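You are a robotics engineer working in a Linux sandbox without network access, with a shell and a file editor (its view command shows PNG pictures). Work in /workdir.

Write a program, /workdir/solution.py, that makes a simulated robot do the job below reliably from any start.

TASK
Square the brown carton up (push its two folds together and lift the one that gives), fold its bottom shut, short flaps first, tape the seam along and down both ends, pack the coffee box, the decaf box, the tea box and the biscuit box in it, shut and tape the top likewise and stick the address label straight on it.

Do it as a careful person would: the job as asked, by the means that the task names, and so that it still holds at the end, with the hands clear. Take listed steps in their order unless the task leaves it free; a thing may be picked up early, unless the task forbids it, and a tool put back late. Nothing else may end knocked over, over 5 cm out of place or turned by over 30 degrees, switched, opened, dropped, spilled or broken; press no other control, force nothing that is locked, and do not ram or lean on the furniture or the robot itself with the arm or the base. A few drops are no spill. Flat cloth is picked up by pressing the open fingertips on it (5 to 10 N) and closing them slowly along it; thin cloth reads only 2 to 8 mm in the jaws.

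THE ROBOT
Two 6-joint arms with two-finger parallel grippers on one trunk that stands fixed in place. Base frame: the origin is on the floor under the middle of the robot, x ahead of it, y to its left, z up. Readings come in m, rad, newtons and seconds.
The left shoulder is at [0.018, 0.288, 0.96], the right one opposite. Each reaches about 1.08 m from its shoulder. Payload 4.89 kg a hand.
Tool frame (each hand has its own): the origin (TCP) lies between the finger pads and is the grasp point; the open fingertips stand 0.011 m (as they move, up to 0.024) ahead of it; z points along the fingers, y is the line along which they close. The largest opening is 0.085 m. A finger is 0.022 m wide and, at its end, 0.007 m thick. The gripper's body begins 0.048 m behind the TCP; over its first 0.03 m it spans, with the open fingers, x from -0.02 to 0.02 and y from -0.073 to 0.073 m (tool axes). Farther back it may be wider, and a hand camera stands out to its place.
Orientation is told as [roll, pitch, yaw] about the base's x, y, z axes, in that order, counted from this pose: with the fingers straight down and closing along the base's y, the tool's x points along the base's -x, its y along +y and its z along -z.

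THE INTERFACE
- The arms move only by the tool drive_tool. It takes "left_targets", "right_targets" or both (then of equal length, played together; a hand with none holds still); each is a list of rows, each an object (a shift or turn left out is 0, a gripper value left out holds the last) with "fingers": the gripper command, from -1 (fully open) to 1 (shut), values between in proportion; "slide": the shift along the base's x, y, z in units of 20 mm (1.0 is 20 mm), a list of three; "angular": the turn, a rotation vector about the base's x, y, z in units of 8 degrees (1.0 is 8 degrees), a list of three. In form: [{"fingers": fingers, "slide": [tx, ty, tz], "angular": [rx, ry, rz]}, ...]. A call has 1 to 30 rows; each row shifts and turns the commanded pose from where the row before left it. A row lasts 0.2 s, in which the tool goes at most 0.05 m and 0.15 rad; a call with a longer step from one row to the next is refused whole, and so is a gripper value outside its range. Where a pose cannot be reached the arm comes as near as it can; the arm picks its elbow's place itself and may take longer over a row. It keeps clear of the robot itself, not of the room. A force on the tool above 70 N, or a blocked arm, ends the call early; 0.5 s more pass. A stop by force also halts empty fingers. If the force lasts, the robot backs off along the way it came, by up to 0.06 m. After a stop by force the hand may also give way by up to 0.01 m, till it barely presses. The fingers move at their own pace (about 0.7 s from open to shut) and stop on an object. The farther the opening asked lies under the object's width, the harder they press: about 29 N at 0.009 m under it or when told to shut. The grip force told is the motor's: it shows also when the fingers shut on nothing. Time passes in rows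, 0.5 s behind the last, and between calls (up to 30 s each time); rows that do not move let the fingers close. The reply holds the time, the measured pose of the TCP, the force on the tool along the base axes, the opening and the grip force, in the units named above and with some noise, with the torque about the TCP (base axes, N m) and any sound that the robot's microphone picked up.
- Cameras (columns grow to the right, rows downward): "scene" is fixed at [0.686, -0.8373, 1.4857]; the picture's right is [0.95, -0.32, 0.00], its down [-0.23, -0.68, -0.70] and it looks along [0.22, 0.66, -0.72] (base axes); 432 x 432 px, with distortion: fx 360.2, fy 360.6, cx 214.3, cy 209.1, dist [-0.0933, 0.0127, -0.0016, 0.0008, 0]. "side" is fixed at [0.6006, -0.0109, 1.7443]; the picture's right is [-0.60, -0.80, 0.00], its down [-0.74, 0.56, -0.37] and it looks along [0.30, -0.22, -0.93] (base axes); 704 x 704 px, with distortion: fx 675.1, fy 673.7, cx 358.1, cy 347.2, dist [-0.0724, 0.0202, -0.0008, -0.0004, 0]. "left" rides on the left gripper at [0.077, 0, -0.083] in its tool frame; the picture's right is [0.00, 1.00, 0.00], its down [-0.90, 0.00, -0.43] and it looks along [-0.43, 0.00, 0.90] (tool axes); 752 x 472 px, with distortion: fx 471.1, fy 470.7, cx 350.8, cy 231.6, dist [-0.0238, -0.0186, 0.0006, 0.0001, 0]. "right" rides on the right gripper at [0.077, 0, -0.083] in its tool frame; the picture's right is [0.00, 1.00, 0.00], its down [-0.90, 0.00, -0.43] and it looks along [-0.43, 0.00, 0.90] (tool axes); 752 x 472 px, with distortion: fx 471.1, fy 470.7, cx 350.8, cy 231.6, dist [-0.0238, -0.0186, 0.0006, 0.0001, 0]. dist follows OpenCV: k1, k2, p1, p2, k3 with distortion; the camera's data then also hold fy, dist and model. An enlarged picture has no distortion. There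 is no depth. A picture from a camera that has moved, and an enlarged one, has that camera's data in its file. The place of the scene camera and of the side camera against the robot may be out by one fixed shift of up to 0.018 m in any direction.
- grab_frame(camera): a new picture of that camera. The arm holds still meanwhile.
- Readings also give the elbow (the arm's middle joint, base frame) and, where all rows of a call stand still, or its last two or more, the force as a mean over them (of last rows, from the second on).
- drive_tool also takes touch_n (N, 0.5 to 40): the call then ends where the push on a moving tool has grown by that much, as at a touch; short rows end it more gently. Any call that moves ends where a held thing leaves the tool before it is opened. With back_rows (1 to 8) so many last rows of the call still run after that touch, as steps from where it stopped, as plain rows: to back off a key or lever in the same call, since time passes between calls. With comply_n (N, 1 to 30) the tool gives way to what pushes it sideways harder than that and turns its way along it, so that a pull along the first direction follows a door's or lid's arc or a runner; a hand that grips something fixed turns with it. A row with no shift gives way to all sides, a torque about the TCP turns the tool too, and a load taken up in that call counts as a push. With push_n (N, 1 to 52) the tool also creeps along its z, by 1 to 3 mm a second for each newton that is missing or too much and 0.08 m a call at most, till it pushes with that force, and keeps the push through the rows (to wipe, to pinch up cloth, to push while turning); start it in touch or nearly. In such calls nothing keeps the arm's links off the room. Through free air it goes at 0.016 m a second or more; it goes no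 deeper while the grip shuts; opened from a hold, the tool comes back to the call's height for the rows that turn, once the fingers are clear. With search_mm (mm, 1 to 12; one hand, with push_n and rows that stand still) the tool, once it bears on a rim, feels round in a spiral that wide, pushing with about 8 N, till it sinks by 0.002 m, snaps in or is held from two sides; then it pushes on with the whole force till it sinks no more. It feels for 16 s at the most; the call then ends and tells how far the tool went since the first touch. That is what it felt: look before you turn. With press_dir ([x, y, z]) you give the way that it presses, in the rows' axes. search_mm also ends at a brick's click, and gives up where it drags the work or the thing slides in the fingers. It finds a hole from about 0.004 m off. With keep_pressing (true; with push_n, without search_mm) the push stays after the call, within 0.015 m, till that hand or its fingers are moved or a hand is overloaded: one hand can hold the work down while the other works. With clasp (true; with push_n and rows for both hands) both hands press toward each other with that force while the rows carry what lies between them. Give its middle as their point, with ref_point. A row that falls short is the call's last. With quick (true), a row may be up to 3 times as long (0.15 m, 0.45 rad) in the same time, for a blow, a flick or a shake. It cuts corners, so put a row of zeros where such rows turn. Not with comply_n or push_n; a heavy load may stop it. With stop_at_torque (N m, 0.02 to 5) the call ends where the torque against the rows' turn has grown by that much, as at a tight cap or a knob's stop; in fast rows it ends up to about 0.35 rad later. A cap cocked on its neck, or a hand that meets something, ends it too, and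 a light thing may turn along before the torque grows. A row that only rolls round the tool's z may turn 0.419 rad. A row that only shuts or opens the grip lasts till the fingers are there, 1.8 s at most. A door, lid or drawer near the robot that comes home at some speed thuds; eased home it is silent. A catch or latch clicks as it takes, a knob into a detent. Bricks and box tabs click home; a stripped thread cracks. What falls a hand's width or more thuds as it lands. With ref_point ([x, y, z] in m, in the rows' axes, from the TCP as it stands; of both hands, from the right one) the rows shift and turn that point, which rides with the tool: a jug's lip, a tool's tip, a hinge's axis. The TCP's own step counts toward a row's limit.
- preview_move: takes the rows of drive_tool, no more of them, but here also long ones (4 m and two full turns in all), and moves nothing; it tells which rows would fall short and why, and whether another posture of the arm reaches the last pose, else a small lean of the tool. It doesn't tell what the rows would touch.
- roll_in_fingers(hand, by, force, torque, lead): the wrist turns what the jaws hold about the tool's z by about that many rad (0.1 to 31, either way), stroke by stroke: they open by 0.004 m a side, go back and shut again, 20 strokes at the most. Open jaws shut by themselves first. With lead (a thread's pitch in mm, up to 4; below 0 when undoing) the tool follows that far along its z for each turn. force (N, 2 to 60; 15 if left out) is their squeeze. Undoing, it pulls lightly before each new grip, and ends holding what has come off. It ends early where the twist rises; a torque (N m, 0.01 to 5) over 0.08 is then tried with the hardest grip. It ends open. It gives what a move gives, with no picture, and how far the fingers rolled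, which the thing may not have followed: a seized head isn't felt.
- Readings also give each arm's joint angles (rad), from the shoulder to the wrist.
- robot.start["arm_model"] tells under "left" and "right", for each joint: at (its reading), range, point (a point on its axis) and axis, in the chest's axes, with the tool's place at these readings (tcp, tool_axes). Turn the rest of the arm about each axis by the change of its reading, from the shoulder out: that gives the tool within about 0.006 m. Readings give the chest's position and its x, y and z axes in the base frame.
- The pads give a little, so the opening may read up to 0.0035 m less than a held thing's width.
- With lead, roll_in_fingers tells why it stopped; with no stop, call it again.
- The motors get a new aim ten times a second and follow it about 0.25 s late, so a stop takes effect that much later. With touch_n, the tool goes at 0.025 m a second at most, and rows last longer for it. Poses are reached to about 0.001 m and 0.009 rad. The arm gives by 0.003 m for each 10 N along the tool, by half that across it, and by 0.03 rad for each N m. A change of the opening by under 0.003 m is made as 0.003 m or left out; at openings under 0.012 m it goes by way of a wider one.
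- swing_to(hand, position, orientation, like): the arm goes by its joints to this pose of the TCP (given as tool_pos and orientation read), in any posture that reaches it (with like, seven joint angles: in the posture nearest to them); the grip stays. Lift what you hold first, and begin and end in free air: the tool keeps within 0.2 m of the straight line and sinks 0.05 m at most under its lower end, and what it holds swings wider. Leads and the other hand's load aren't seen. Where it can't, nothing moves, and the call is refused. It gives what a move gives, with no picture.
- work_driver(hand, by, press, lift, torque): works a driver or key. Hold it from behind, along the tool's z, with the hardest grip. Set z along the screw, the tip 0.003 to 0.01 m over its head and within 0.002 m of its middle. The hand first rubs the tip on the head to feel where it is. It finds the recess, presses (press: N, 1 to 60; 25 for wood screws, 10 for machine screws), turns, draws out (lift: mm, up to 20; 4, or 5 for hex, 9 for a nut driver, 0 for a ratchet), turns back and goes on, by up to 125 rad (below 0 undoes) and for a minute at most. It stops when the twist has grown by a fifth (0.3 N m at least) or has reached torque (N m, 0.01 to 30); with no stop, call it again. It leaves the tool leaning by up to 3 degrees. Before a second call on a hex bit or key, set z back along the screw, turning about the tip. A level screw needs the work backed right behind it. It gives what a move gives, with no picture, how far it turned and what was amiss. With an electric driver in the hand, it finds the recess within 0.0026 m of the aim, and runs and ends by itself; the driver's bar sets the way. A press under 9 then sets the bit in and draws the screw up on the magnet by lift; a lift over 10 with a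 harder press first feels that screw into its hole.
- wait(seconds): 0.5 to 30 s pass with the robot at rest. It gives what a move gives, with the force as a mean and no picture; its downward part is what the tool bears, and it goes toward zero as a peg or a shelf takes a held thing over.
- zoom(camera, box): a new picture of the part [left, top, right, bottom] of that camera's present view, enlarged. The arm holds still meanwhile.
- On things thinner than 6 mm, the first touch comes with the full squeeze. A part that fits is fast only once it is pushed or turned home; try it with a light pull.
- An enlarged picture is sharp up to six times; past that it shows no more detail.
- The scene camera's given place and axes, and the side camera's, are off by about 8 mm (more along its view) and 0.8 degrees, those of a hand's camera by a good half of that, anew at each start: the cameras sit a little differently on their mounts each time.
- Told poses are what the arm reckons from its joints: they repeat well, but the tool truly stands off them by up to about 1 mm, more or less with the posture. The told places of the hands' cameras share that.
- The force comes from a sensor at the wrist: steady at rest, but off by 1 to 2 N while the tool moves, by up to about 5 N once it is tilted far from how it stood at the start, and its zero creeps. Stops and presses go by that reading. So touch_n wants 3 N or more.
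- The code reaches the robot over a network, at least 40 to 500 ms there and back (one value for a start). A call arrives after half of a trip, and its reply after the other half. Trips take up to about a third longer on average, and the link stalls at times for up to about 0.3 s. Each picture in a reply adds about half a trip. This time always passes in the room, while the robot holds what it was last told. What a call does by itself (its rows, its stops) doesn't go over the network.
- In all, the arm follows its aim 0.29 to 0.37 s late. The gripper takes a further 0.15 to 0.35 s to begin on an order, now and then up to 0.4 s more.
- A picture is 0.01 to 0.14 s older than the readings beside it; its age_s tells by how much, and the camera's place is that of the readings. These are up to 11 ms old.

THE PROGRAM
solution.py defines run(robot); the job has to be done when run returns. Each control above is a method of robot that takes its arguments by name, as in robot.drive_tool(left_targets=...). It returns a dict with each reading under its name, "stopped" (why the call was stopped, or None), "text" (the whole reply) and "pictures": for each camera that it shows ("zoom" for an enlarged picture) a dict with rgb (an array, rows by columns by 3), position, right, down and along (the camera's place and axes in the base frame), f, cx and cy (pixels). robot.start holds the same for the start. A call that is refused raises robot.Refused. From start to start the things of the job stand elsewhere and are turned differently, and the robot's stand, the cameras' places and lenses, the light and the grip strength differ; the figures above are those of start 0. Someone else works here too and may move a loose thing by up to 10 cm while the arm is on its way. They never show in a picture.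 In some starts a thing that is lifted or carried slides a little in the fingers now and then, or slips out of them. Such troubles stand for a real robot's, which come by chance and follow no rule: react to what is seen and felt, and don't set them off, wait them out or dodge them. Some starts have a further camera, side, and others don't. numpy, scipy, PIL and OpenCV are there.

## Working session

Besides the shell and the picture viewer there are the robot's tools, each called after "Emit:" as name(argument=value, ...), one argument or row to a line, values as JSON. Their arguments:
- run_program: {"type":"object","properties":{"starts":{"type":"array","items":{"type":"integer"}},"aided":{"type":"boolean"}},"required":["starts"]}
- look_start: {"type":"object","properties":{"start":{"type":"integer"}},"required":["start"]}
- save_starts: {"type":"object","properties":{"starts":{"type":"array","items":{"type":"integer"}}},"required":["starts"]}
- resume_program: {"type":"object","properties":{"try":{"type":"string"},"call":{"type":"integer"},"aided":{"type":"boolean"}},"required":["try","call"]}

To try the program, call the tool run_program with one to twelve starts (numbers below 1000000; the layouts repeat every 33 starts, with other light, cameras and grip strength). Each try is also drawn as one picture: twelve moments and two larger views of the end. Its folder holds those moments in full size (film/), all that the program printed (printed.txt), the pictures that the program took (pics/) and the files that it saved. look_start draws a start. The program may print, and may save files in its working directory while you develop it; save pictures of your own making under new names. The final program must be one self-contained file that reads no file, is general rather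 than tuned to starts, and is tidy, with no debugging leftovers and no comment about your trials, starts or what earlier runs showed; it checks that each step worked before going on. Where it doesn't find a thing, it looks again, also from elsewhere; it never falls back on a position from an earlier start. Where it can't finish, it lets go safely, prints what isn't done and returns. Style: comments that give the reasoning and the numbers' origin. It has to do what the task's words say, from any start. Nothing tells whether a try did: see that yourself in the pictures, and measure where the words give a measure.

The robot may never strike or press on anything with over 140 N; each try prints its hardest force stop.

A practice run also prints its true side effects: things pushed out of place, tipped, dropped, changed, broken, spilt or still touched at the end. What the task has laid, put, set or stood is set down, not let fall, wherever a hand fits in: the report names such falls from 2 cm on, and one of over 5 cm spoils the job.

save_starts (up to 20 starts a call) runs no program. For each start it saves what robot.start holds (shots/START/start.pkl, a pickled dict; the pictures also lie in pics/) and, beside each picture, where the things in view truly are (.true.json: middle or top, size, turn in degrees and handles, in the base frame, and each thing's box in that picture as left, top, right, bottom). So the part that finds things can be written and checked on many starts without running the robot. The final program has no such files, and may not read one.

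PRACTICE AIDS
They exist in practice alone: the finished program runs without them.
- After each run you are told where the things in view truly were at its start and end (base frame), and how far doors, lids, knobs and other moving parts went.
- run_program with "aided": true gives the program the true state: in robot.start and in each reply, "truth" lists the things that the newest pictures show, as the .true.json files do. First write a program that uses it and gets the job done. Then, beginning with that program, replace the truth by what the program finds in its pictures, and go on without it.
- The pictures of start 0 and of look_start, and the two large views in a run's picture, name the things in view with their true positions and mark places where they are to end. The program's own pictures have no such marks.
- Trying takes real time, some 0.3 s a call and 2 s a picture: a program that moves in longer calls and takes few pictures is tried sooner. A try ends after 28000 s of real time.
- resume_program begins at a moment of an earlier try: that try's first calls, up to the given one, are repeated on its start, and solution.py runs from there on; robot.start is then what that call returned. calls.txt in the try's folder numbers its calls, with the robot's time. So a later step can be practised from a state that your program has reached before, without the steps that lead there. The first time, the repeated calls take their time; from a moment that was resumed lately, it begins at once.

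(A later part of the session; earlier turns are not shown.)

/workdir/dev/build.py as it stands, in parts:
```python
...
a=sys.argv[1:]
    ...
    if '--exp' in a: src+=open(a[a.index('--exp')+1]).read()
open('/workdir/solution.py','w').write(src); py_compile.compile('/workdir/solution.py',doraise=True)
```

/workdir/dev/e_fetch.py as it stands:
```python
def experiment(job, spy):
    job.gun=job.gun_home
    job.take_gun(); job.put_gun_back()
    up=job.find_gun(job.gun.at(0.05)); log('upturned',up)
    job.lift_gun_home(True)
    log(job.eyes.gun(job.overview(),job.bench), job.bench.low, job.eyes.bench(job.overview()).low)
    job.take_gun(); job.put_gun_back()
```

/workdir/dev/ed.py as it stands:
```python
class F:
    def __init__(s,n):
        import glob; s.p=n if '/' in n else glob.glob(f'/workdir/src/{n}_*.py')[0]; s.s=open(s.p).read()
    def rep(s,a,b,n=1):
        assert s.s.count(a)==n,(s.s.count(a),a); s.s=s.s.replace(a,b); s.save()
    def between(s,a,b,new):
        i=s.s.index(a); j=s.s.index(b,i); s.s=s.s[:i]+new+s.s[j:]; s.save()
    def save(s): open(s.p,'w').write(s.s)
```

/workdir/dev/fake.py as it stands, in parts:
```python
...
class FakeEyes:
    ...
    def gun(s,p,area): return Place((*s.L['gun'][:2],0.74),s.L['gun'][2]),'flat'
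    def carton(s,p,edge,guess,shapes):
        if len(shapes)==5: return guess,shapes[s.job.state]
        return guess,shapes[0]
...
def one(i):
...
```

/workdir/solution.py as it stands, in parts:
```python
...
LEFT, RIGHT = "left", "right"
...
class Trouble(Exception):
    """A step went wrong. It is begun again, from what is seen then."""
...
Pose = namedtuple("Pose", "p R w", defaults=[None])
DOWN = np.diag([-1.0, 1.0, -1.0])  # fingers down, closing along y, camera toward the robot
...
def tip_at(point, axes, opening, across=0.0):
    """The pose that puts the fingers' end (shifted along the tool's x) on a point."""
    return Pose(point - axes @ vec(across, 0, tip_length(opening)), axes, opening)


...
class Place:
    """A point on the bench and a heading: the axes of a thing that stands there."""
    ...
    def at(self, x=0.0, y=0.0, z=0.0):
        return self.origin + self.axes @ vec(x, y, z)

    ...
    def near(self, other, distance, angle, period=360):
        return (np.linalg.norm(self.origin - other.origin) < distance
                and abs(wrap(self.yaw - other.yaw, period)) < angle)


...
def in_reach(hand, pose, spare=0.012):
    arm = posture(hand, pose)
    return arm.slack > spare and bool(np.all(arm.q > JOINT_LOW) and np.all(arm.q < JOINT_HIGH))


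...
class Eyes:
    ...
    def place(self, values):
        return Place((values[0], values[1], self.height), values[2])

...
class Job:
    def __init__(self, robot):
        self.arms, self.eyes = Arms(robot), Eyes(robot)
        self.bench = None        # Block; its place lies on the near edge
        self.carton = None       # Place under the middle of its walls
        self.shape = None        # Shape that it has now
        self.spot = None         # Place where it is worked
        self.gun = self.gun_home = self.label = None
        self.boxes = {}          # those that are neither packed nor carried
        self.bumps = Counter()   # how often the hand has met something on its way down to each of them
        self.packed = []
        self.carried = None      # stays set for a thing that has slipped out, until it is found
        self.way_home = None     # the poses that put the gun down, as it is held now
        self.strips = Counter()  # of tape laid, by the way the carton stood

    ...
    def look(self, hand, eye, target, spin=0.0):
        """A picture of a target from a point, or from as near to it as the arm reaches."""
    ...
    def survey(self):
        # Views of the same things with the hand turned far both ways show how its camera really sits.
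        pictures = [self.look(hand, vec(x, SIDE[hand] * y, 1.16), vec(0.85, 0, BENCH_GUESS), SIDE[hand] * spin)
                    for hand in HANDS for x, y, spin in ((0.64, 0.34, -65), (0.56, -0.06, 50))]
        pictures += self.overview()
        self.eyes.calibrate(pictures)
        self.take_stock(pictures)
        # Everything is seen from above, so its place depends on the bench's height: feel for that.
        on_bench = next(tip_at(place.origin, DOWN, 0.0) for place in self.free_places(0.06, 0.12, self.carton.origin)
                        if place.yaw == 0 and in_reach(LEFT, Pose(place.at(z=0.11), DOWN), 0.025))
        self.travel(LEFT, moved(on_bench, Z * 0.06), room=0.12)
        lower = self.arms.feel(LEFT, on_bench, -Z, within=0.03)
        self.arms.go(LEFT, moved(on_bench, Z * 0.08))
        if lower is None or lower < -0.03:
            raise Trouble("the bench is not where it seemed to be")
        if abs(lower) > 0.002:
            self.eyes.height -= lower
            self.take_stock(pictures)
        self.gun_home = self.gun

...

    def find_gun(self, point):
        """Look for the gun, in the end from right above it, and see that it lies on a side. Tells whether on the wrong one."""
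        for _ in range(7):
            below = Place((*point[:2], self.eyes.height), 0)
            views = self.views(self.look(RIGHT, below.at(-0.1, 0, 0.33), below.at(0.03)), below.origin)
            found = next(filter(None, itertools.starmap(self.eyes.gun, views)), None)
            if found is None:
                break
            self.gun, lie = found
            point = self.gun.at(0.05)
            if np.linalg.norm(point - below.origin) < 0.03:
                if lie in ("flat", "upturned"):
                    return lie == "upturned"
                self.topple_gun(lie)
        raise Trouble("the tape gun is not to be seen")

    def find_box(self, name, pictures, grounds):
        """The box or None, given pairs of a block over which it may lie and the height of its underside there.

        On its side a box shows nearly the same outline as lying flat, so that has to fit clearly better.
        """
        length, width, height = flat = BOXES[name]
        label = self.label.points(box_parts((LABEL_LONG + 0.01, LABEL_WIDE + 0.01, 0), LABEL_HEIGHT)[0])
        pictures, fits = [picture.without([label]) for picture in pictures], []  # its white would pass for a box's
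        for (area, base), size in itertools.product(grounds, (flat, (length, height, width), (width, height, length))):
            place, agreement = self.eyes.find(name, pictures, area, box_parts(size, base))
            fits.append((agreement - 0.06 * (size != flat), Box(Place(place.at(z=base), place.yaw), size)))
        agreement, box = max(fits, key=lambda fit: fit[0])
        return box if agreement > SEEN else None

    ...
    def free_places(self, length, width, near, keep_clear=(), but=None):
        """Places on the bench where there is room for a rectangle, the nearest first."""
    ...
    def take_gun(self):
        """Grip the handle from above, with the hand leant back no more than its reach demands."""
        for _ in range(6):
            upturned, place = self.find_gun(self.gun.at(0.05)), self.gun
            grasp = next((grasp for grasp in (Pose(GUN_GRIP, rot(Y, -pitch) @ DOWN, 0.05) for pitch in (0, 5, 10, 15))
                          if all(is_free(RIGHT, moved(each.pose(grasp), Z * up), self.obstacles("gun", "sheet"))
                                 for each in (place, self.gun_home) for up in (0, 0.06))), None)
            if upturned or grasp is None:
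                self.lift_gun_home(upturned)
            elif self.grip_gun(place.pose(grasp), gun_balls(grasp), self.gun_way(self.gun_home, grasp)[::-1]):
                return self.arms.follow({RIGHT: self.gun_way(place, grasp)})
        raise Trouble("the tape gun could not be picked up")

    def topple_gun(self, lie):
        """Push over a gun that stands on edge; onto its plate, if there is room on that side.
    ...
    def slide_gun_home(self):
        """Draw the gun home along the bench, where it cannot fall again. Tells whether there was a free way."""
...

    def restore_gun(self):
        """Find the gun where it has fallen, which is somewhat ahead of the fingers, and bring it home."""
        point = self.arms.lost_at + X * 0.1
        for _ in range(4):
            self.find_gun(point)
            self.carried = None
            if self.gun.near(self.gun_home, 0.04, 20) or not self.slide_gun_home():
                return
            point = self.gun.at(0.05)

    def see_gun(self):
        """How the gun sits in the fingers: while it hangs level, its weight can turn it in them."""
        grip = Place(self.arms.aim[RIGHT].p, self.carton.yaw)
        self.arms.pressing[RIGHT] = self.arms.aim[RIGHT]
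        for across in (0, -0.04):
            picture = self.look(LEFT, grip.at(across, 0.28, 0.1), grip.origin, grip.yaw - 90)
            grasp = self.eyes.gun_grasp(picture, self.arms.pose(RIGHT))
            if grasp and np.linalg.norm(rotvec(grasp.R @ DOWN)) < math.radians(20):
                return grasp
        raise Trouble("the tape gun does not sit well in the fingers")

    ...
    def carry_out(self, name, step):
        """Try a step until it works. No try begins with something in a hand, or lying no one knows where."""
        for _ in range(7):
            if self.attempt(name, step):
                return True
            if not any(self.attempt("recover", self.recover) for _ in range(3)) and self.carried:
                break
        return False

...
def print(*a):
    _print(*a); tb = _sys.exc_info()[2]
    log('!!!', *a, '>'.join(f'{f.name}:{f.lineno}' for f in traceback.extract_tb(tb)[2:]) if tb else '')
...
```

View /workdir/m.png

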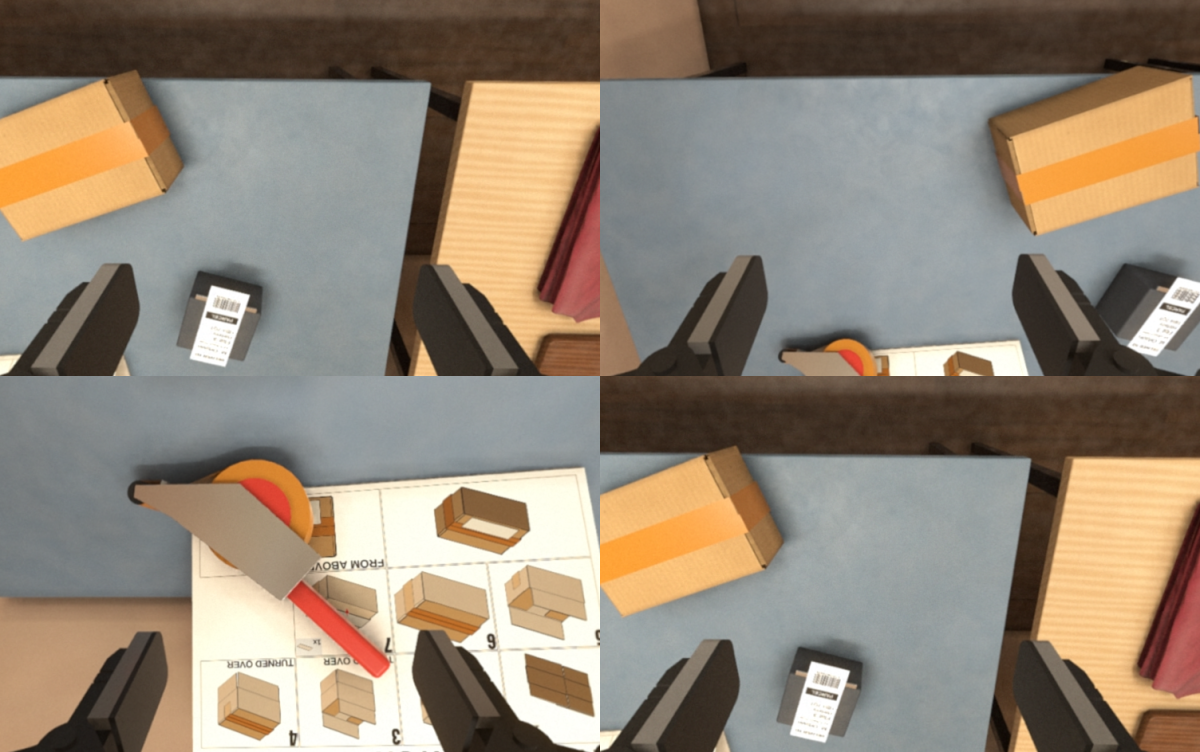

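```bash
cd /workdir && cat > /tmp/e1.py <<'EOF'
exec(open('/workdir/dev/ed.py').read())
d=F('d')
d.between('    def find_gun(self, point):','    def find_box(', '''    def find_gun(self):
        """Look for the gun, in the end from right above it, and see that it lies on a side. Tells whether on the wrong one."""
        for _ in range(7):
            below = Place(self.gun.at(0.05), 0)
            views = self.views(self.look(RIGHT, below.at(-0.1, 0, 0.33), below.at(0.03)), below.origin)
            found = next(filter(None, itertools.starmap(self.eyes.gun, views)), None)
            if found is None:
                break
            self.gun, lie = found
            if np.linalg.norm(self.gun.at(0.05) - below.origin) < 0.03:
                if lie in ("flat", "upturned"):
                    return lie == "upturned"
                self.topple_gun(lie)
        raise Trouble("the tape gun is not to be seen")

''')
d.rep("upturned, place = self.find_gun(self.gun.at(0.05)), self.gun","upturned, place = self.find_gun(), self.gun")
d.between('    def restore_gun(self):','    def see_gun(','''    def restore_gun(self):
        """Find the gun where it has fallen, which is somewhat ahead of the fingers, and bring it home."""
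        x, y, _ = self.arms.lost_at
        self.gun, self.carried = Place((x + 0.05, y, self.eyes.height), 0), None
        for _ in range(4):
            self.find_gun()
            if self.gun.near(self.gun_home, 0.04, 20) or not self.slide_gun_home():
                return

''')
d.rep('''        on_bench = next(tip_at(place.origin, DOWN, 0.0) for place in self.free_places(0.06, 0.12, self.carton.origin)
                        if place.yaw == 0 and in_reach(LEFT, Pose(place.at(z=0.11), DOWN), 0.025))
''','''        on_bench = next((tip_at(place.origin, DOWN, 0.0) for place in self.free_places(0.06, 0.12, self.carton.origin)
                         if place.yaw == 0 and in_reach(LEFT, Pose(place.at(z=0.11), DOWN), 0.025)), None)
        if on_bench is None:
            raise Trouble("no bare bit of the bench is in reach")
''')
d.rep('''No try begins with something in a hand, or lying no one knows where."""''','''No try begins with something in a hand, or with a box that is lost."""''')
d.rep('''self.carried = None      # stays set for a thing that has slipped out, until it is found''','''self.carried = None      # stays set for a thing that has slipped out, until it is looked for''')
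b=F('/workdir/dev/build.py')
b.rep("open('/workdir/solution.py','w')","if a[0]=='final': src=re.sub(r'(?m)^ *self\\.last = .*\\n','',src)\nopen('/workdir/solution.py','w')")
EOF
python3 /tmp/e1.py; sed -i 's/job.find_gun(job.gun.at(0.05))/job.find_gun()/' dev/e_fetch.py; python3 dev/build.py final; grep -n "self.last\b" solution.py; python3 - <<'EOF'
import ast,re,collections
s=open('/workdir/solution.py').read(); t=ast.parse(s)
names=[n.name for n in ast.walk(t) if isinstance(n,(ast.FunctionDef,ast.ClassDef))]+[x.id for n in t.body if isinstance(n,ast.Assign) for tg in n.targets for x in ast.walk(tg) if isinstance(x,ast.Name)]
print([n for n in names if len(re.findall(r'\b'+n+r'\b',s))<2])
# unused locals / args
for f in ast.walk(t):
    if isinstance(f,ast.FunctionDef):
        st={x.id for x in ast.walk(f) if isinstance(x,ast.Name) and isinstance(x.ctx,ast.Store)}|{a.arg for a in f.args.args}
        ld={x.id for x in ast.walk(f) if isinstance(x,ast.Name) and isinstance(x.ctx,ast.Load)}
        u=st-ld-{'_','self'}
        if u: print(f.name,u)
attrs=collections.Counter(re.findall(r'\.(\w+)',s))
print([a for a in set(re.findall(r'self\.(\w+)',s)) if attrs[a]<2 and a not in names])
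print(max(len(l) for l in s.splitlines()), sum(len(l)>130 for l in s.splitlines()), len(s.splitlines()))
EOF
NOISE=0.003 TILT=15 SEED=2 timeout 500 python3 dev/fake.py 0 7 11 29 18 32
```

```text
[]
[]
144 18 1996
0 e=0.63 y0=-0.13 mc,mt,mb,g-15/10,s lv=0.54 n=328 25s hand-fixed@grip_gun:1632=-2 | ok
7 e=0.58 y0=-0.18 mc,md,dd,md,g-15/10,s lv=0.59 n=323 22s loads@fold_long_fl:1564=2 hand-fixed@grip_gun:1632=-2 | ok
11 e=0.58 y0=-0.18 mc,mb,g0/10,s lv=0.60 n=315 19s loads@fold_long_fl:1564=2 hand-fixed@grip_gun:1632=-2 | ok
29 e=0.68 y0=-0.07 mc,mt,mb,md,g-49/10,s lv=0.47 n=341 25s hand-fixed@grip_gun:1632=0 | ok
18 e=0.53 y0=-0.15 mc,mt,g-15/10,mb,db lv=0.56 n=315 19s hand-fixed@grip_gun:1632=-2 | ok
32 e=0.63 y0=-0.13 md,mb,g-45/10,mc lv=0.48 n=315 21s hand-fixed@grip_gun:1632=-2 | ok
```

```bash
cd /workdir && cp -r src src_v7 && python3 dev/build.py final && cp solution.py final_v7.py
```

```text
(no output)
```

Emit:
run_program(
  starts=[200,201,202,203,205,207,208,209,210,211,212,214],
)

```text
start 200: the program ran to its end; ended at 1047 s after 366 calls; force stops 0; side effects: none; picture: runs/058_start200/film.png
truly, at the start (base frame, m): brown carton middle [0.759, -0.152, 0.742], turned -94.0 degrees; coffee box middle [0.669, 0.132, 0.761], turned 81.0 degrees; brown carton inside top [0.715, -0.149, 0.818], turned -94.0 degrees; decaf box middle [0.658, 0.277, 0.761], turned -172.0 degrees; tea box middle [0.779, 0.212, 0.76], turned -52.0 degrees; biscuit box middle [0.775, 0.052, 0.759], turned -114.0 degrees; address label middle [0.943, 0.042, 0.815], turned -84.0 degrees; brown carton front bottom flap middle [0.671, -0.146, 0.742], turned to 0.0 degrees (shut 90.0, open 0.0); brown carton left bottom flap middle [0.677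, -0.111, 0.748], turned to 0.0 degrees (shut 90.0, open 0.0); brown carton back bottom flap middle [0.66, -0.295, 0.751], turned to 0.0 degrees (shut 90.0, open 0.0); brown carton left wall middle [0.762, -0.117, 0.748], turned to 2.0 degrees (shut 90.0, open 0.0); brown carton back wall middle [0.749, -0.302, 0.751], turned to 178.0 degrees (shut 90.0, open 0.0); brown carton left top flap middle [0.847, -0.123, 0.748], turned to 0.0 degrees (shut 90.0, open 0.0); brown carton front top flap middle [0.848, -0.159, 0.742], turned to 0.0 degrees (shut 90.0, open 0.0); brown carton back top flap middle [0.837, -0.308, 0.751], turned to 0.0 degrees (shut 90.0, open 0.0)
truly, at the end (base frame, m): brown carton middle [0.756, -0.146, 0.793], turned -71.0 degrees; coffee box middle [0.667, -0.129, 0.768], turned 110.0 degrees; brown carton inside top [0.684, -0.172, 0.748], turned -71.0 degrees; decaf box middle [0.701, -0.222, 0.768], turned 110.0 degrees; tea box middle [0.668, -0.129, 0.809], turned 110.0 degrees; biscuit box middle [0.701, -0.221, 0.808], turned 110.0 degrees; address label middle [0.65, -0.188, 0.845], turned -159.0 degrees; brown carton back top flap middle [0.648, -0.186, 0.843], turned to 90.1 degrees (shut 90.0, open 0.0); brown carton right top flap middle [0.708, -0.242, 0.839], turned to 89.8 degrees (shut 90.0, open 0.0); brown carton back wall middle [0.612, -0.199, 0.792], turned to 90.8 degrees (shut 90.0, open 0.0)
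truly, parts that move: brown carton front bottom flap turns from 90 (shut) to 0 (open) degrees: 0 at the start, -0.1 to 90.3 on the way, 90 at the end; brown carton left bottom flap turns from 90 (shut) to 0 (open) degrees: 0 at the start, 0 to 125.4 on the way, 89.7 at the end; brown carton back bottom flap turns from 90 (shut) to 0 (open) degrees: 0 at the start, -0.5 to 90.3 on the way, 90 at the end; brown carton left wall turns from 90 (shut) to 0 (open) degrees: 2 at the start, 2 to 113.9 on the way, 89.2 at the end; brown carton back wall turns from 90 (shut) to 0 (open) degrees: 178 at the start, 66.1 to 178 on the way, 90.8 at the end; brown carton left top flap turns from 90 (shut) to 0 (open) degrees: 0 at the start, 0 to 90 on the way, 89.8 at the end; brown carton front top flap turns from 90 (shut) to 0 (open) degrees: 0 at the start, 0 to 90.3 on the way, 90.1 at the end; brown carton back top flap turns from 90 (shut) to 0 (open) degrees: 0 at the start, -0.1 to 90.3 on the way, 90.1 at the end
All steps are done.

start 201: the program ran to its end; ended at 1000 s after 368 calls; force stops 0; side effects: none; picture: runs/058_start201/film.png
truly, at the start (base frame, m): brown carton middle [0.688, -0.21, 0.742], turned -91.0 degrees; coffee box middle [0.768, 0.214, 0.761], turned -139.0 degrees; brown carton inside top [0.643, -0.209, 0.818], turned -91.0 degrees; decaf box middle [0.539, 0.076, 0.761], turned -30.0 degrees; tea box middle [0.551, -0.036, 0.76], turned 172.0 degrees; biscuit box middle [0.728, 0.046, 0.759], turned -60.0 degrees; address label middle [0.865, -0.034, 0.815], turned -114.0 degrees; brown carton front bottom flap middle [0.599, -0.208, 0.742], turned to 0.0 degrees (shut 90.0, open 0.0); brown carton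 left bottom flap middle [0.604, -0.173, 0.748], turned to 0.0 degrees (shut 90.0, open 0.0); brown carton back bottom flap middle [0.596, -0.358, 0.751], turned to 0.0 degrees (shut 90.0, open 0.0); brown carton left wall middle [0.689, -0.175, 0.748], turned to 2.0 degrees (shut 90.0, open 0.0); brown carton back wall middle [0.685, -0.36, 0.751], turned to 178.0 degrees (shut 90.0, open 0.0); brown carton left top flap middle [0.774, -0.177, 0.748], turned to 0.0 degrees (shut 90.0, open 0.0); brown carton front top flap middle [0.777, -0.212, 0.742], turned to 0.0 degrees (shut 90.0, open 0.0); brown carton back top flap middle [0.773, -0.362, 0.751], turned to 0.0 degrees (shut 90.0, open 0.0); red tape gun middle [0.696, -0.558, 0.769], turned 3.0 degrees
truly, at the end (base frame, m): brown carton middle [0.653, -0.15, 0.793], turned -71.0 degrees; coffee box middle [0.564, -0.13, 0.768], turned -71.0 degrees; brown carton inside top [0.58, -0.175, 0.748], turned -71.0 degrees; decaf box middle [0.596, -0.224, 0.768], turned -70.0 degrees; tea box middle [0.564, -0.131, 0.809], turned -71.0 degrees; biscuit box middle [0.596, -0.223, 0.808], turned -71.0 degrees; address label middle [0.544, -0.189, 0.845], turned -162.0 degrees; brown carton right top flap middle [0.604, -0.246, 0.839], turned to 89.8 degrees (shut 90.0, open 0.0); brown carton back top flap middle [0.544, -0.189, 0.843], turned to 90.1 degrees (shut 90.0, open 0.0); brown carton right wall middle [0.616, -0.282, 0.792], turned to 89.4 degrees (shut 90.0, open 0.0); brown carton back wall middle [0.508, -0.202, 0.792], turned to 90.6 degrees (shut 90.0, open 0.0); brown carton front top flap middle [0.616, -0.163, 0.843], turned to 90.1 degrees (shut 90.0, open 0.0); brown carton left top flap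 middle [0.557, -0.106, 0.839], turned to 89.8 degrees (shut 90.0, open 0.0)
truly, parts that move: brown carton front bottom flap turns from 90 (shut) to 0 (open) degrees: 0 at the start, -0.1 to 90.3 on the way, 90 at the end; brown carton left bottom flap turns from 90 (shut) to 0 (open) degrees: 0 at the start, 0 to 126.3 on the way, 89.7 at the end; brown carton back bottom flap turns from 90 (shut) to 0 (open) degrees: 0 at the start, -0.2 to 90.3 on the way, 90 at the end; brown carton left wall turns from 90 (shut) to 0 (open) degrees: 2 at the start, 2 to 119 on the way, 89.4 at the end; brown carton back wall turns from 90 (shut) to 0 (open) degrees: 178 at the start, 61 to 178 on the way, 90.6 at the end; brown carton left top flap turns from 90 (shut) to 0 (open) degrees: 0 at the start, 0 to 90 on the way, 89.8 at the end; brown carton front top flap turns from 90 (shut) to 0 (open) degrees: 0 at the start, -0.2 to 90.3 on the way, 90.1 at the end; brown carton back top flap turns from 90 (shut) to 0 (open) degrees: 0 at the start, 0 to 90.3 on the way, 90.1 at the end
All steps are done.

start 202: the program ran to its end; ended at 1161 s after 393 calls; force stops 0; side effects: none; picture: runs/058_start202/film.png
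truly, at the start (base frame, m): brown carton middle [0.76, -0.219, 0.742], turned -75.0 degrees; coffee box middle [0.688, -0.051, 0.761], turned -176.0 degrees; brown carton inside top [0.717, -0.231, 0.818], turned -75.0 degrees; decaf box middle [0.692, 0.048, 0.761], turned -159.0 degrees; tea box middle [0.833, 0.017, 0.76], turned 64.0 degrees; biscuit box middle [0.955, 0.156, 0.759], turned -136.0 degrees; address label middle [0.987, -0.008, 0.815], turned -80.0 degrees; brown carton back bottom flap middle [0.713, -0.387, 0.751], turned to 0.0 degrees (shut 90.0, open 0.0); brown carton back wall middle [0.799, -0.364, 0.751], turned to 178.0 degrees (shut 90.0, open 0.0); brown carton front bottom flap middle [0.674, -0.242, 0.742], turned to 0.0 degrees (shut 90.0, open 0.0); red tape gun middle [0.797, -0.607, 0.769], turned -2.0 degrees; brown carton left bottom flap middle [0.668, -0.207, 0.748], turned to 0.0 degrees (shut 90.0, open 0.0); brown carton back top flap middle [0.885, -0.34, 0.751], turned to 0.0 degrees (shut 90.0, open 0.0); brown carton left wall middle [0.75, -0.185, 0.748], turned to 2.0 degrees (shut 90.0, open 0.0); brown carton front top flap middle [0.845, -0.196, 0.742], turned to 0.0 degrees (shut 90.0, open 0.0); brown carton left top flap middle [0.832, -0.163, 0.748], turned to 0.0 degrees (shut 90.0, open 0.0)
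truly, at the end (base frame, m): brown carton middle [0.75, -0.146, 0.793], turned -70.0 degrees; coffee box middle [0.662, -0.127, 0.768], turned -70.0 degrees; brown carton inside top [0.678, -0.172, 0.748], turned -70.0 degrees; decaf box middle [0.695, -0.223, 0.768], turned 111.0 degrees; tea box middle [0.66, -0.127, 0.809], turned 110.0 degrees; biscuit box middle [0.695, -0.221, 0.808], turned 110.0 degrees; address label middle [0.646, -0.193, 0.845], turned -160.0 degrees; brown carton back top flap middle [0.642, -0.187, 0.843], turned to 90.1 degrees (shut 90.0, open 0.0); brown carton right top flap middle [0.703, -0.242, 0.839], turned to 89.8 degrees (shut 90.0, open 0.0); brown carton back wall middle [0.606, -0.2, 0.792], turned to 90.8 degrees (shut 90.0, open 0.0)
truly, parts that move: brown carton back bottom flap turns from 90 (shut) to 0 (open) degrees: 0 at the start, -0.6 to 90.3 on the way, 90 at the end; brown carton back wall turns from 90 (shut) to 0 (open) degrees: 178 at the start, 82.5 to 178 on the way, 90.8 at the end; brown carton front bottom flap turns from 90 (shut) to 0 (open) degrees: 0 at the start, -0.1 to 90.3 on the way, 89.9 at the end; brown carton left bottom flap turns from 90 (shut) to 0 (open) degrees: 0 at the start, 0 to 129.3 on the way, 89.7 at the end; brown carton back top flap turns from 90 (shut) to 0 (open) degrees: 0 at the start, 0 to 90.3 on the way, 90.1 at the end; brown carton left wall turns from 90 (shut) to 0 (open) degrees: 2 at the start, 2 to 97.5 on the way, 89.2 at the end; brown carton front top flap turns from 90 (shut) to 0 (open) degrees: 0 at the start, -0.1 to 90.3 on the way, 90.1 at the end; brown carton left top flap turns from 90 (shut) to 0 (open) degrees: 0 at the start, 0 to 90 on the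 way, 89.8 at the end
All steps are done.

start 203: the program ran to its end; ended at 1022 s after 375 calls; force stops 0; side effects: none; picture: runs/058_start203/film.png
truly, at the start (base frame, m): brown carton middle [0.728, -0.055, 0.742], turned -97.0 degrees; coffee box middle [0.634, 0.326, 0.761], turned 51.0 degrees; brown carton inside top [0.684, -0.05, 0.818], turned -97.0 degrees; decaf box middle [0.732, 0.151, 0.761], turned 6.0 degrees; tea box middle [0.612, 0.12, 0.76], turned 166.0 degrees; biscuit box middle [0.751, 0.304, 0.759], turned 29.0 degrees; address label middle [0.916, 0.122, 0.815], turned -81.0 degrees; brown carton back bottom flap middle [0.621, -0.193, 0.751], turned to 0.0 degrees (shut 90.0, open 0.0); brown carton back wall middle [0.71, -0.204, 0.751], turned to 178.0 degrees (shut 90.0, open 0.0); brown carton front bottom flap middle [0.64, -0.044, 0.742], turned to 0.0 degrees (shut 90.0, open 0.0); brown carton left bottom flap middle [0.648, -0.01, 0.748], turned to 0.0 degrees (shut 90.0, open 0.0); brown carton back top flap middle [0.798, -0.215, 0.751], turned to 0.0 degrees (shut 90.0, open 0.0); brown carton left wall middle [0.732, -0.02, 0.748], turned to 2.0 degrees (shut 90.0, open 0.0); brown carton front top flap middle [0.816, -0.066, 0.742], turned to 0.0 degrees (shut 90.0, open 0.0); brown carton left top flap middle [0.816, -0.03, 0.748], turned to 0.0 degrees (shut 90.0, open 0.0); red tape gun middle [0.838, -0.448, 0.769], turned 24.0 degrees
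truly, at the end (base frame, m): brown carton middle [0.702, -0.068, 0.792], turned -71.0 degrees; coffee box middle [0.611, -0.047, 0.768], turned 108.0 degrees; brown carton inside top [0.629, -0.093, 0.748], turned -71.0 degrees; decaf box middle [0.643, -0.141, 0.768], turned -72.0 degrees; tea box middle [0.611, -0.046, 0.809], turned -72.0 degrees; biscuit box middle [0.643, -0.14, 0.808], turned -72.0 degrees; address label middle [0.595, -0.109, 0.845], turned -161.0 degrees; brown carton right top flap middle [0.653, -0.164, 0.839], turned to 89.8 degrees (shut 90.0, open 0.0)
truly, parts that move: brown carton back bottom flap turns from 90 (shut) to 0 (open) degrees: 0 at the start, -0.6 to 90.3 on the way, 90 at the end; brown carton back wall turns from 90 (shut) to 0 (open) degrees: 178 at the start, 77.3 to 178 on the way, 91 at the end; brown carton front bottom flap turns from 90 (shut) to 0 (open) degrees: 0 at the start, 0 to 90.3 on the way, 90 at the end; brown carton left bottom flap turns from 90 (shut) to 0 (open) degrees: 0 at the start, 0 to 127.7 on the way, 89.7 at the end; brown carton back top flap turns from 90 (shut) to 0 (open) degrees: 0 at the start, 0 to 90.3 on the way, 90.1 at the end; brown carton left wall turns from 90 (shut) to 0 (open) degrees: 2 at the start, 2 to 102.7 on the way, 89 at the end; brown carton front top flap turns from 90 (shut) to 0 (open) degrees: 0 at the start, -1.5 to 90.3 on the way, 90.1 at the end; brown carton left top flap turns from 90 (shut) to 0 (open) degrees: 0 at the start, 0 to 90 on the way, 89.8 at the end
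Could not shut and tape the bottom: the right hand has lost what it carried.
All steps are done.

start 205: the program ran to its end; ended at 1168 s after 403 calls; force stops 0; side effects: none; picture: runs/058_start205/film.png
truly, at the start (base frame, m): brown carton middle [0.696, -0.295, 0.742], turned -66.0 degrees; coffee box middle [0.679, -0.086, 0.761], turned 7.0 degrees; brown carton inside top [0.655, -0.314, 0.818], turned -66.0 degrees; decaf box middle [0.811, -0.072, 0.761], turned 90.0 degrees; tea box middle [0.934, -0.209, 0.76], turned 4.0 degrees; biscuit box middle [0.766, 0.088, 0.759], turned -71.0 degrees; address label middle [0.925, -0.034, 0.815], turned -92.0 degrees; brown carton left bottom flap middle [0.604, -0.298, 0.748], turned to 0.0 degrees (shut 90.0, open 0.0); brown carton front bottom flap middle [0.615, -0.332, 0.742], turned to 0.0 degrees (shut 90.0, open 0.0); brown carton back bottom flap middle [0.677, -0.469, 0.751], turned to 0.0 degrees (shut 90.0, open 0.0); brown carton right bottom flap middle [0.695, -0.499, 0.744], turned to -0.0 degrees (shut 90.0, open 0.0); brown carton left wall middle [0.681, -0.263, 0.748], turned to 2.0 degrees (shut 90.0, open 0.0); brown carton back wall middle [0.758, -0.432, 0.751], turned to 178.0 degrees (shut 90.0, open 0.0); brown carton left top flap middle [0.759, -0.228, 0.748], turned to 0.0 degrees (shut 90.0, open 0.0); brown carton front top flap middle [0.777, -0.259, 0.742], turned to 0.0 degrees (shut 90.0, open 0.0)
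truly, at the end (base frame, m): brown carton middle [0.753, -0.166, 0.793], turned -70.0 degrees; coffee box middle [0.661, -0.145, 0.768], turned 110.0 degrees; brown carton inside top [0.68, -0.192, 0.748], turned -70.0 degrees; decaf box middle [0.698, -0.245, 0.768], turned -71.0 degrees; tea box middle [0.663, -0.146, 0.809], turned 110.0 degrees; biscuit box middle [0.698, -0.244, 0.808], turned -70.0 degrees; address label middle [0.648, -0.213, 0.845], turned -158.0 degrees; brown carton back top flap middle [0.645, -0.207, 0.843], turned to 90.1 degrees (shut 90.0, open 0.0); brown carton right top flap middle [0.705, -0.262, 0.839], turned to 89.8 degrees (shut 90.0, open 0.0); brown carton back wall middle [0.609, -0.22, 0.792], turned to 90.9 degrees (shut 90.0, open 0.0); brown carton right wall middle [0.719, -0.298, 0.792], turned to 89.1 degrees (shut 90.0, open 0.0)
truly, parts that move: brown carton left bottom flap turns from 90 (shut) to 0 (open) degrees: 0 at the start, 0 to 127.5 on the way, 89.7 at the end; brown carton front bottom flap turns from 90 (shut) to 0 (open) degrees: 0 at the start, -0.1 to 90.3 on the way, 89.9 at the end; brown carton back bottom flap turns from 90 (shut) to 0 (open) degrees: 0 at the start, -0.6 to 90.3 on the way, 89.9 at the end; brown carton right bottom flap turns from 90 (shut) to 0 (open) degrees: -0 at the start, -0 to 124.6 on the way, 89.7 at the end; brown carton left wall turns from 90 (shut) to 0 (open) degrees: 2 at the start, 2 to 97.2 on the way, 89.1 at the end; brown carton back wall turns from 90 (shut) to 0 (open) degrees: 178 at the start, 82.8 to 178 on the way, 90.9 at the end; brown carton left top flap turns from 90 (shut) to 0 (open) degrees: 0 at the start, 0 to 90 on the way, 89.8 at the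 end; brown carton front top flap turns from 90 (shut) to 0 (open) degrees: 0 at the start, -0.1 to 90.3 on the way, 90.1 at the end
All steps are done.

start 207: the program ran to its end; ended at 1002 s after 360 calls; force stops 0; side effects: none; picture: runs/058_start207/film.png
truly, at the start (base frame, m): brown carton middle [0.777, -0.192, 0.742], turned -75.0 degrees; coffee box middle [0.679, 0.074, 0.761], turned -37.0 degrees; brown carton inside top [0.734, -0.204, 0.818], turned -75.0 degrees; decaf box middle [0.708, 0.208, 0.761], turned 103.0 degrees; tea box middle [0.812, 0.032, 0.76], turned -77.0 degrees; biscuit box middle [0.856, 0.123, 0.759], turned 164.0 degrees; address label middle [0.991, 0.025, 0.815], turned -108.0 degrees; brown carton front bottom flap middle [0.691, -0.215, 0.742], turned to 0.0 degrees (shut 90.0, open 0.0); brown carton left bottom flap middle [0.685, -0.18, 0.748], turned to 0.0 degrees (shut 90.0, open 0.0); brown carton back bottom flap middle [0.731, -0.36, 0.751], turned to 0.0 degrees (shut 90.0, open 0.0); brown carton right bottom flap middle [0.744, -0.393, 0.744], turned to -0.0 degrees (shut 90.0, open 0.0); brown carton left wall middle [0.767, -0.158, 0.748], turned to 2.0 degrees (shut 90.0, open 0.0); brown carton back wall middle [0.817, -0.336, 0.751], turned to 178.0 degrees (shut 90.0, open 0.0)
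truly, at the end (base frame, m): brown carton middle [0.749, -0.13, 0.793], turned -70.0 degrees; coffee box middle [0.657, -0.112, 0.768], turned 110.0 degrees; brown carton inside top [0.676, -0.156, 0.748], turned -70.0 degrees; decaf box middle [0.693, -0.206, 0.768], turned -70.0 degrees; tea box middle [0.659, -0.115, 0.809], turned 110.0 degrees; biscuit box middle [0.692, -0.206, 0.808], turned 110.0 degrees; address label middle [0.638, -0.173, 0.845], turned -162.0 degrees; brown carton back top flap middle [0.641, -0.171, 0.843], turned to 90.1 degrees (shut 90.0, open 0.0); brown carton right top flap middle [0.701, -0.227, 0.839], turned to 89.8 degrees (shut 90.0, open 0.0); brown carton back wall middle [0.605, -0.184, 0.792], turned to 91.0 degrees (shut 90.0, open 0.0)
truly, parts that move: brown carton front bottom flap turns from 90 (shut) to 0 (open) degrees: 0 at the start, 0 to 90.3 on the way, 90 at the end; brown carton left bottom flap turns from 90 (shut) to 0 (open) degrees: 0 at the start, 0 to 131 on the way, 89.7 at the end; brown carton back bottom flap turns from 90 (shut) to 0 (open) degrees: 0 at the start, -0.4 to 90.3 on the way, 90 at the end; brown carton right bottom flap turns from 90 (shut) to 0 (open) degrees: -0 at the start, -0 to 123 on the way, 89.7 at the end; brown carton left wall turns from 90 (shut) to 0 (open) degrees: 2 at the start, 2 to 97.1 on the way, 89 at the end; brown carton back wall turns from 90 (shut) to 0 (open) degrees: 178 at the start, 82.9 to 178 on the way, 91 at the end; brown carton left top flap turns from 90 (shut) to 0 (open) degrees: 0 at the start, 0 to 90 on the way, 89.8 at the end; brown carton front top flap turns from 90 (shut) to 0 (open) degrees: 0 at the start, -0.5 to 90.3 on the way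, 90.1 at the end
All steps are done.

start 208: the program ran to its end; ended at 985 s after 354 calls; force stops 0; side effects: none; picture: runs/058_start208/film.png
truly, at the start (base frame, m): brown carton middle [0.668, -0.135, 0.742], turned -81.0 degrees; coffee box middle [0.874, 0.213, 0.761], turned 178.0 degrees; brown carton inside top [0.623, -0.142, 0.818], turned -81.0 degrees; decaf box middle [0.603, 0.089, 0.761], turned -105.0 degrees; tea box middle [0.734, 0.113, 0.76], turned -42.0 degrees; biscuit box middle [0.618, 0.244, 0.759], turned -51.0 degrees; address label middle [0.91, 0.062, 0.815], turned -69.0 degrees; brown carton back wall middle [0.691, -0.284, 0.751], turned to 178.0 degrees (shut 90.0, open 0.0); brown carton back bottom flap middle [0.603, -0.297, 0.751], turned to 0.0 degrees (shut 90.0, open 0.0); brown carton back top flap middle [0.778, -0.27, 0.751], turned to 0.0 degrees (shut 90.0, open 0.0); red tape gun middle [0.801, -0.546, 0.769], turned -10.0 degrees; brown carton front bottom flap middle [0.58, -0.149, 0.742], turned to 0.0 degrees (shut 90.0, open 0.0); brown carton front top flap middle [0.755, -0.122, 0.742], turned to 0.0 degrees (shut 90.0, open 0.0); brown carton left wall middle [0.662, -0.101, 0.748], turned to 2.0 degrees (shut 90.0, open 0.0); brown carton left bottom flap middle [0.578, -0.114, 0.748], turned to 0.0 degrees (shut 90.0, open 0.0); brown carton left top flap middle [0.746, -0.088, 0.748], turned to 0.0 degrees (shut 90.0, open 0.0)
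truly, at the end (base frame, m): brown carton middle [0.702, -0.158, 0.793], turned -70.0 degrees; coffee box middle [0.615, -0.141, 0.768], turned -71.0 degrees; brown carton inside top [0.63, -0.185, 0.748], turned -70.0 degrees; decaf box middle [0.647, -0.233, 0.768], turned 110.0 degrees; tea box middle [0.615, -0.143, 0.809], turned 110.0 degrees; biscuit box middle [0.647, -0.233, 0.808], turned -70.0 degrees; address label middle [0.598, -0.203, 0.845], turned -160.0 degrees; brown carton right top flap middle [0.655, -0.255, 0.839], turned to 89.8 degrees (shut 90.0, open 0.0); brown carton back top flap middle [0.595, -0.2, 0.843], turned to 90.1 degrees (shut 90.0, open 0.0); brown carton back wall middle [0.559, -0.213, 0.792], turned to 90.9 degrees (shut 90.0, open 0.0); brown carton right wall middle [0.669, -0.291, 0.792], turned to 89.1 degrees (shut 90.0, open 0.0); brown carton front top flap middle [0.666, -0.171, 0.843], turned to 90.1 degrees (shut 90.0, open 0.0)
truly, parts that move: brown carton back wall turns from 90 (shut) to 0 (open) degrees: 178 at the start, 67.1 to 178 on the way, 90.9 at the end; brown carton back bottom flap turns from 90 (shut) to 0 (open) degrees: 0 at the start, -0.6 to 90.3 on the way, 90 at the end; brown carton back top flap turns from 90 (shut) to 0 (open) degrees: 0 at the start, -0.1 to 90.3 on the way, 90.1 at the end; brown carton front bottom flap turns from 90 (shut) to 0 (open) degrees: 0 at the start, 0 to 90.3 on the way, 89.9 at the end; brown carton front top flap turns from 90 (shut) to 0 (open) degrees: 0 at the start, 0 to 90.3 on the way, 90.1 at the end; brown carton left wall turns from 90 (shut) to 0 (open) degrees: 2 at the start, 2 to 112.9 on the way, 89.1 at the end; brown carton left bottom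 flap turns from 90 (shut) to 0 (open) degrees: 0 at the start, 0 to 125.8 on the way, 89.7 at the end; brown carton left top flap turns from 90 (shut) to 0 (open) degrees: 0 at the start, 0 to 90 on the way, 89.8 at the end
All steps are done.

start 209: the program ran to its end; ended at 1092 s after 394 calls; force stops 0; side effects: none; picture: runs/058_start209/film.png
truly, at the start (base frame, m): brown carton middle [0.781, -0.275, 0.742], turned -101.0 degrees; coffee box middle [0.658, -0.048, 0.761], turned -92.0 degrees; brown carton inside top [0.737, -0.267, 0.818], turned -101.0 degrees; decaf box middle [0.726, 0.2, 0.761], turned -146.0 degrees; tea box middle [0.663, 0.056, 0.76], turned -159.0 degrees; biscuit box middle [0.759, -0.061, 0.759], turned 119.0 degrees; address label middle [0.922, -0.027, 0.815], turned -69.0 degrees; brown carton back bottom flap middle [0.666, -0.406, 0.751], turned to 0.0 degrees (shut 90.0, open 0.0); brown carton back wall middle [0.753, -0.422, 0.751], turned to 178.0 degrees (shut 90.0, open 0.0); brown carton front bottom flap middle [0.694, -0.258, 0.742], turned to 0.0 degrees (shut 90.0, open 0.0); brown carton left bottom flap middle [0.704, -0.225, 0.748], turned to 0.0 degrees (shut 90.0, open 0.0); brown carton back top flap middle [0.84, -0.439, 0.751], turned to 0.0 degrees (shut 90.0, open 0.0); brown carton left wall middle [0.788, -0.241, 0.748], turned to 2.0 degrees (shut 90.0, open 0.0); red tape gun middle [0.779, -0.612, 0.769], turned 8.0 degrees; brown carton front top flap middle [0.868, -0.292, 0.742], turned to 0.0 degrees (shut 90.0, open 0.0); brown carton left top flap middle [0.871, -0.256, 0.748], turned to 0.0 degrees (shut 90.0, open 0.0)
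truly, at the end (base frame, m): brown carton middle [0.753, -0.245, 0.793], turned -71.0 degrees; coffee box middle [0.664, -0.225, 0.768], turned 109.0 degrees; brown carton inside top [0.68, -0.27, 0.748], turned -71.0 degrees; decaf box middle [0.696, -0.321, 0.768], turned 109.0 degrees; tea box middle [0.664, -0.226, 0.809], turned -72.0 degrees; biscuit box middle [0.697, -0.32, 0.808], turned 109.0 degrees; address label middle [0.645, -0.287, 0.845], turned -161.0 degrees; brown carton back top flap middle [0.644, -0.285, 0.843], turned to 90.1 degrees (shut 90.0, open 0.0); brown carton right top flap middle [0.704, -0.341, 0.839], turned to 89.8 degrees (shut 90.0, open 0.0); brown carton back wall middle [0.608, -0.297, 0.792], turned to 90.9 degrees (shut 90.0, open 0.0); brown carton left top flap middle [0.657, -0.201, 0.839], turned to 89.8 degrees (shut 90.0, open 0.0); brown carton front top flap middle [0.716, -0.258, 0.843], turned to 90.1 degrees (shut 90.0, open 0.0); brown carton right wall middle [0.716, -0.377, 0.792], turned to 89.1 degrees (shut 90.0, open 0.0)
truly, parts that move: brown carton back bottom flap turns from 90 (shut) to 0 (open) degrees: 0 at the start, -0.5 to 90.3 on the way, 90 at the end; brown carton back wall turns from 90 (shut) to 0 (open) degrees: 178 at the start, 68.1 to 178 on the way, 90.9 at the end; brown carton front bottom flap turns from 90 (shut) to 0 (open) degrees: 0 at the start, -0.1 to 90.3 on the way, 89.9 at the end; brown carton left bottom flap turns from 90 (shut) to 0 (open) degrees: 0 at the start, 0 to 127.5 on the way, 89.7 at the end; brown carton back top flap turns from 90 (shut) to 0 (open) degrees: 0 at the start, 0 to 90.3 on the way, 90.1 at the end; brown carton left wall turns from 90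 (shut) to 0 (open) degrees: 2 at the start, 2 to 111.9 on the way, 89.1 at the end; brown carton front top flap turns from 90 (shut) to 0 (open) degrees: 0 at the start, -0.3 to 90.3 on the way, 90.1 at the end; brown carton left top flap turns from 90 (shut) to 0 (open) degrees: 0 at the start, 0 to 90 on the way, 89.8 at the end
All steps are done.

start 210: the program ran to its end; ended at 1223 s after 383 calls; force stops 0; side effects: none; picture: runs/058_start210/film.png
truly, at the start (base frame, m): brown carton middle [0.725, -0.104, 0.742], turned -15.0 degrees; coffee box middle [0.677, 0.128, 0.761], turned 11.0 degrees; brown carton inside top [0.713, -0.147, 0.818], turned -15.0 degrees; decaf box middle [0.707, 0.233, 0.761], turned -149.0 degrees; tea box middle [0.862, 0.09, 0.76], turned -71.0 degrees; biscuit box middle [0.75, 0.346, 0.759], turned 9.0 degrees; address label middle [0.937, 0.258, 0.815], turned -105.0 degrees; brown carton left bottom flap middle [0.669, -0.177, 0.748], turned to 0.0 degrees (shut 90.0, open 0.0); brown carton left wall middle [0.691, -0.095, 0.748], turned to 2.0 degrees (shut 90.0, open 0.0); brown carton front bottom flap middle [0.702, -0.19, 0.742], turned to 0.0 degrees (shut 90.0, open 0.0); brown carton left top flap middle [0.712, -0.013, 0.748], turned to 0.0 degrees (shut 90.0, open 0.0); brown carton front top flap middle [0.747, -0.018, 0.742], turned to 0.0 degrees (shut 90.0, open 0.0); brown carton back bottom flap middle [0.847, -0.228, 0.751], turned to 0.0 degrees (shut 90.0, open 0.0); brown carton back wall middle [0.87, -0.142, 0.751], turned to 178.0 degrees (shut 90.0, open 0.0); brown carton back top flap middle [0.892, -0.056, 0.751], turned to 0.0 degrees (shut 90.0, open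 0.0); label feeder middle [0.94, 0.258, 0.777], turned -105.0 degrees
truly, at the end (base frame, m): brown carton middle [0.749, -0.041, 0.793], turned -71.0 degrees; coffee box middle [0.659, -0.022, 0.768], turned 110.0 degrees; brown carton inside top [0.676, -0.066, 0.748], turned -71.0 degrees; decaf box middle [0.693, -0.117, 0.768], turned 110.0 degrees; tea box middle [0.66, -0.023, 0.809], turned 109.0 degrees; biscuit box middle [0.693, -0.117, 0.808], turned -71.0 degrees; address label middle [0.641, -0.084, 0.845], turned -160.0 degrees
truly, parts that move: brown carton left bottom flap turns from 90 (shut) to 0 (open) degrees: 0 at the start, 0 to 126 on the way, 89.7 at the end; brown carton left wall turns from 90 (shut) to 0 (open) degrees: 2 at the start, 2 to 97.8 on the way, 89.2 at the end; brown carton front bottom flap turns from 90 (shut) to 0 (open) degrees: 0 at the start, -0.3 to 90.3 on the way, 89.9 at the end; brown carton left top flap turns from 90 (shut) to 0 (open) degrees: 0 at the start, 0 to 90 on the way, 89.8 at the end; brown carton front top flap turns from 90 (shut) to 0 (open) degrees: 0 at the start, -0.3 to 90.3 on the way, 90.1 at the end; brown carton back bottom flap turns from 90 (shut) to 0 (open) degrees: 0 at the start, -0.6 to 90.3 on the way, 89.9 at the end; brown carton back wall turns from 90 (shut) to 0 (open) degrees: 178 at the start, 82.2 to 178 on the way, 90.8 at the end; brown carton back top flap turns from 90 (shut) to 0 (open) degrees: 0 at the start, 0 to 90.3 on the way, 90.1 at the end
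All steps are done.

start 211: the program ran to its end; ended at 1152 s after 378 calls; force stops 0; side effects: none; picture: runs/058_start211/film.png
truly, at the start (base frame, m): brown carton middle [0.803, -0.213, 0.742], turned -64.0 degrees; coffee box middle [0.713, 0.05, 0.761], turned -6.0 degrees; brown carton inside top [0.763, -0.233, 0.818], turned -64.0 degrees; decaf box middle [0.733, 0.141, 0.761], turned 12.0 degrees; tea box middle [0.856, 0.014, 0.76], turned 34.0 degrees; biscuit box middle [0.866, 0.147, 0.759], turned 174.0 degrees; address label middle [1.019, 0.053, 0.815], turned -107.0 degrees; brown carton left bottom flap middle [0.711, -0.219, 0.748], turned to 0.0 degrees (shut 90.0, open 0.0); brown carton front bottom flap middle [0.723, -0.252, 0.742], turned to 0.0 degrees (shut 90.0, open 0.0); brown carton back bottom flap middle [0.79, -0.387, 0.751], turned to 0.0 degrees (shut 90.0, open 0.0); brown carton left wall middle [0.787, -0.182, 0.748], turned to 2.0 degrees (shut 90.0, open 0.0)
truly, at the end (base frame, m): brown carton middle [0.803, -0.1, 0.793], turned -71.0 degrees; coffee box middle [0.714, -0.081, 0.768], turned 109.0 degrees; brown carton inside top [0.731, -0.125, 0.748], turned -71.0 degrees; decaf box middle [0.747, -0.176, 0.768], turned -71.0 degrees; tea box middle [0.713, -0.08, 0.809], turned 109.0 degrees; biscuit box middle [0.747, -0.173, 0.808], turned 109.0 degrees; address label middle [0.694, -0.14, 0.845], turned -161.0 degrees
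truly, parts that move: brown carton left bottom flap turns from 90 (shut) to 0 (open) degrees: 0 at the start, 0 to 122.8 on the way, 89.7 at the end; brown carton front bottom flap turns from 90 (shut) to 0 (open) degrees: 0 at the start, -0.1 to 90.3 on the way, 89.9 at the end; brown carton back bottom flap turns from 90 (shut) to 0 (open) degrees: 0 at the start, -0.4 to 90.3 on the way, 89.9 at the end; brown carton left wall turns from 90 (shut) to 0 (open) degrees: 2 at the start, 2 to 97.7 on the way, 89 at the end; brown carton left top flap turns from 90 (shut) to 0 (open) degrees: 0 at the start, 0 to 90 on the way, 89.8 at the end; brown carton front top flap turns from 90 (shut) to 0 (open) degrees: 0 at the start, 0 to 90.3 on the way, 90.1 at the end; brown carton back wall turns from 90 (shut) to 0 (open) degrees: 178 at the start, 82.3 to 178 on the way, 91 at the end; brown carton right bottom flap turns from 90 (shut) to 0 (open) degrees: -0 at the start, -0 to 131.5 on the way, 89.7 at the end
All steps are done.

start 212: the program ran to its end; ended at 1023 s after 374 calls; force stops 0; side effects: none; picture: runs/058_start212/film.png
truly, at the start (base frame, m): brown carton middle [0.789, -0.194, 0.742], turned -112.0 degrees; coffee box middle [0.8, -0.002, 0.761], turned -46.0 degrees; brown carton inside top [0.748, -0.178, 0.818], turned -112.0 degrees; decaf box middle [0.644, 0.143, 0.761], turned -81.0 degrees; tea box middle [0.99, 0.138, 0.76], turned -72.0 degrees; biscuit box middle [0.753, 0.125, 0.759], turned 159.0 degrees; address label middle [0.989, -0.007, 0.815], turned -93.0 degrees; brown carton back bottom flap middle [0.651, -0.3, 0.751], turned to 0.0 degrees (shut 90.0, open 0.0); brown carton right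 bottom flap middle [0.642, -0.334, 0.744], turned to -0.0 degrees (shut 90.0, open 0.0); brown carton back wall middle [0.733, -0.333, 0.751], turned to 178.0 degrees (shut 90.0, open 0.0); brown carton right wall middle [0.72, -0.366, 0.744], turned to 2.0 degrees (shut 90.0, open 0.0); brown carton front bottom flap middle [0.707, -0.161, 0.742], turned to 0.0 degrees (shut 90.0, open 0.0); brown carton left bottom flap middle [0.723, -0.13, 0.748], turned to 0.0 degrees (shut 90.0, open 0.0); brown carton right top flap middle [0.799, -0.398, 0.744], turned to -0.0 degrees (shut 90.0, open 0.0); brown carton back top flap middle [0.816, -0.366, 0.751], turned to 0.0 degrees (shut 90.0, open 0.0); brown carton left wall middle [0.802, -0.162, 0.748], turned to 2.0 degrees (shut 90.0, open 0.0)
truly, at the end (base frame, m): brown carton middle [0.75, -0.143, 0.792], turned -69.0 degrees; coffee box middle [0.66, -0.126, 0.768], turned 111.0 degrees; brown carton inside top [0.678, -0.17, 0.748], turned -69.0 degrees; decaf box middle [0.693, -0.217, 0.768], turned 111.0 degrees; tea box middle [0.661, -0.128, 0.809], turned 111.0 degrees; biscuit box middle [0.695, -0.218, 0.808], turned 111.0 degrees; address label middle [0.644, -0.186, 0.845], turned -159.0 degrees; brown carton back top flap middle [0.642, -0.186, 0.843], turned to 90.1 degrees (shut 90.0, open 0.0); brown carton right top flap middle [0.704, -0.24, 0.839], turned to 89.8 degrees (shut 90.0, open 0.0); brown carton back wall middle [0.607, -0.199, 0.792], turned to 90.9 degrees (shut 90.0, open 0.0)
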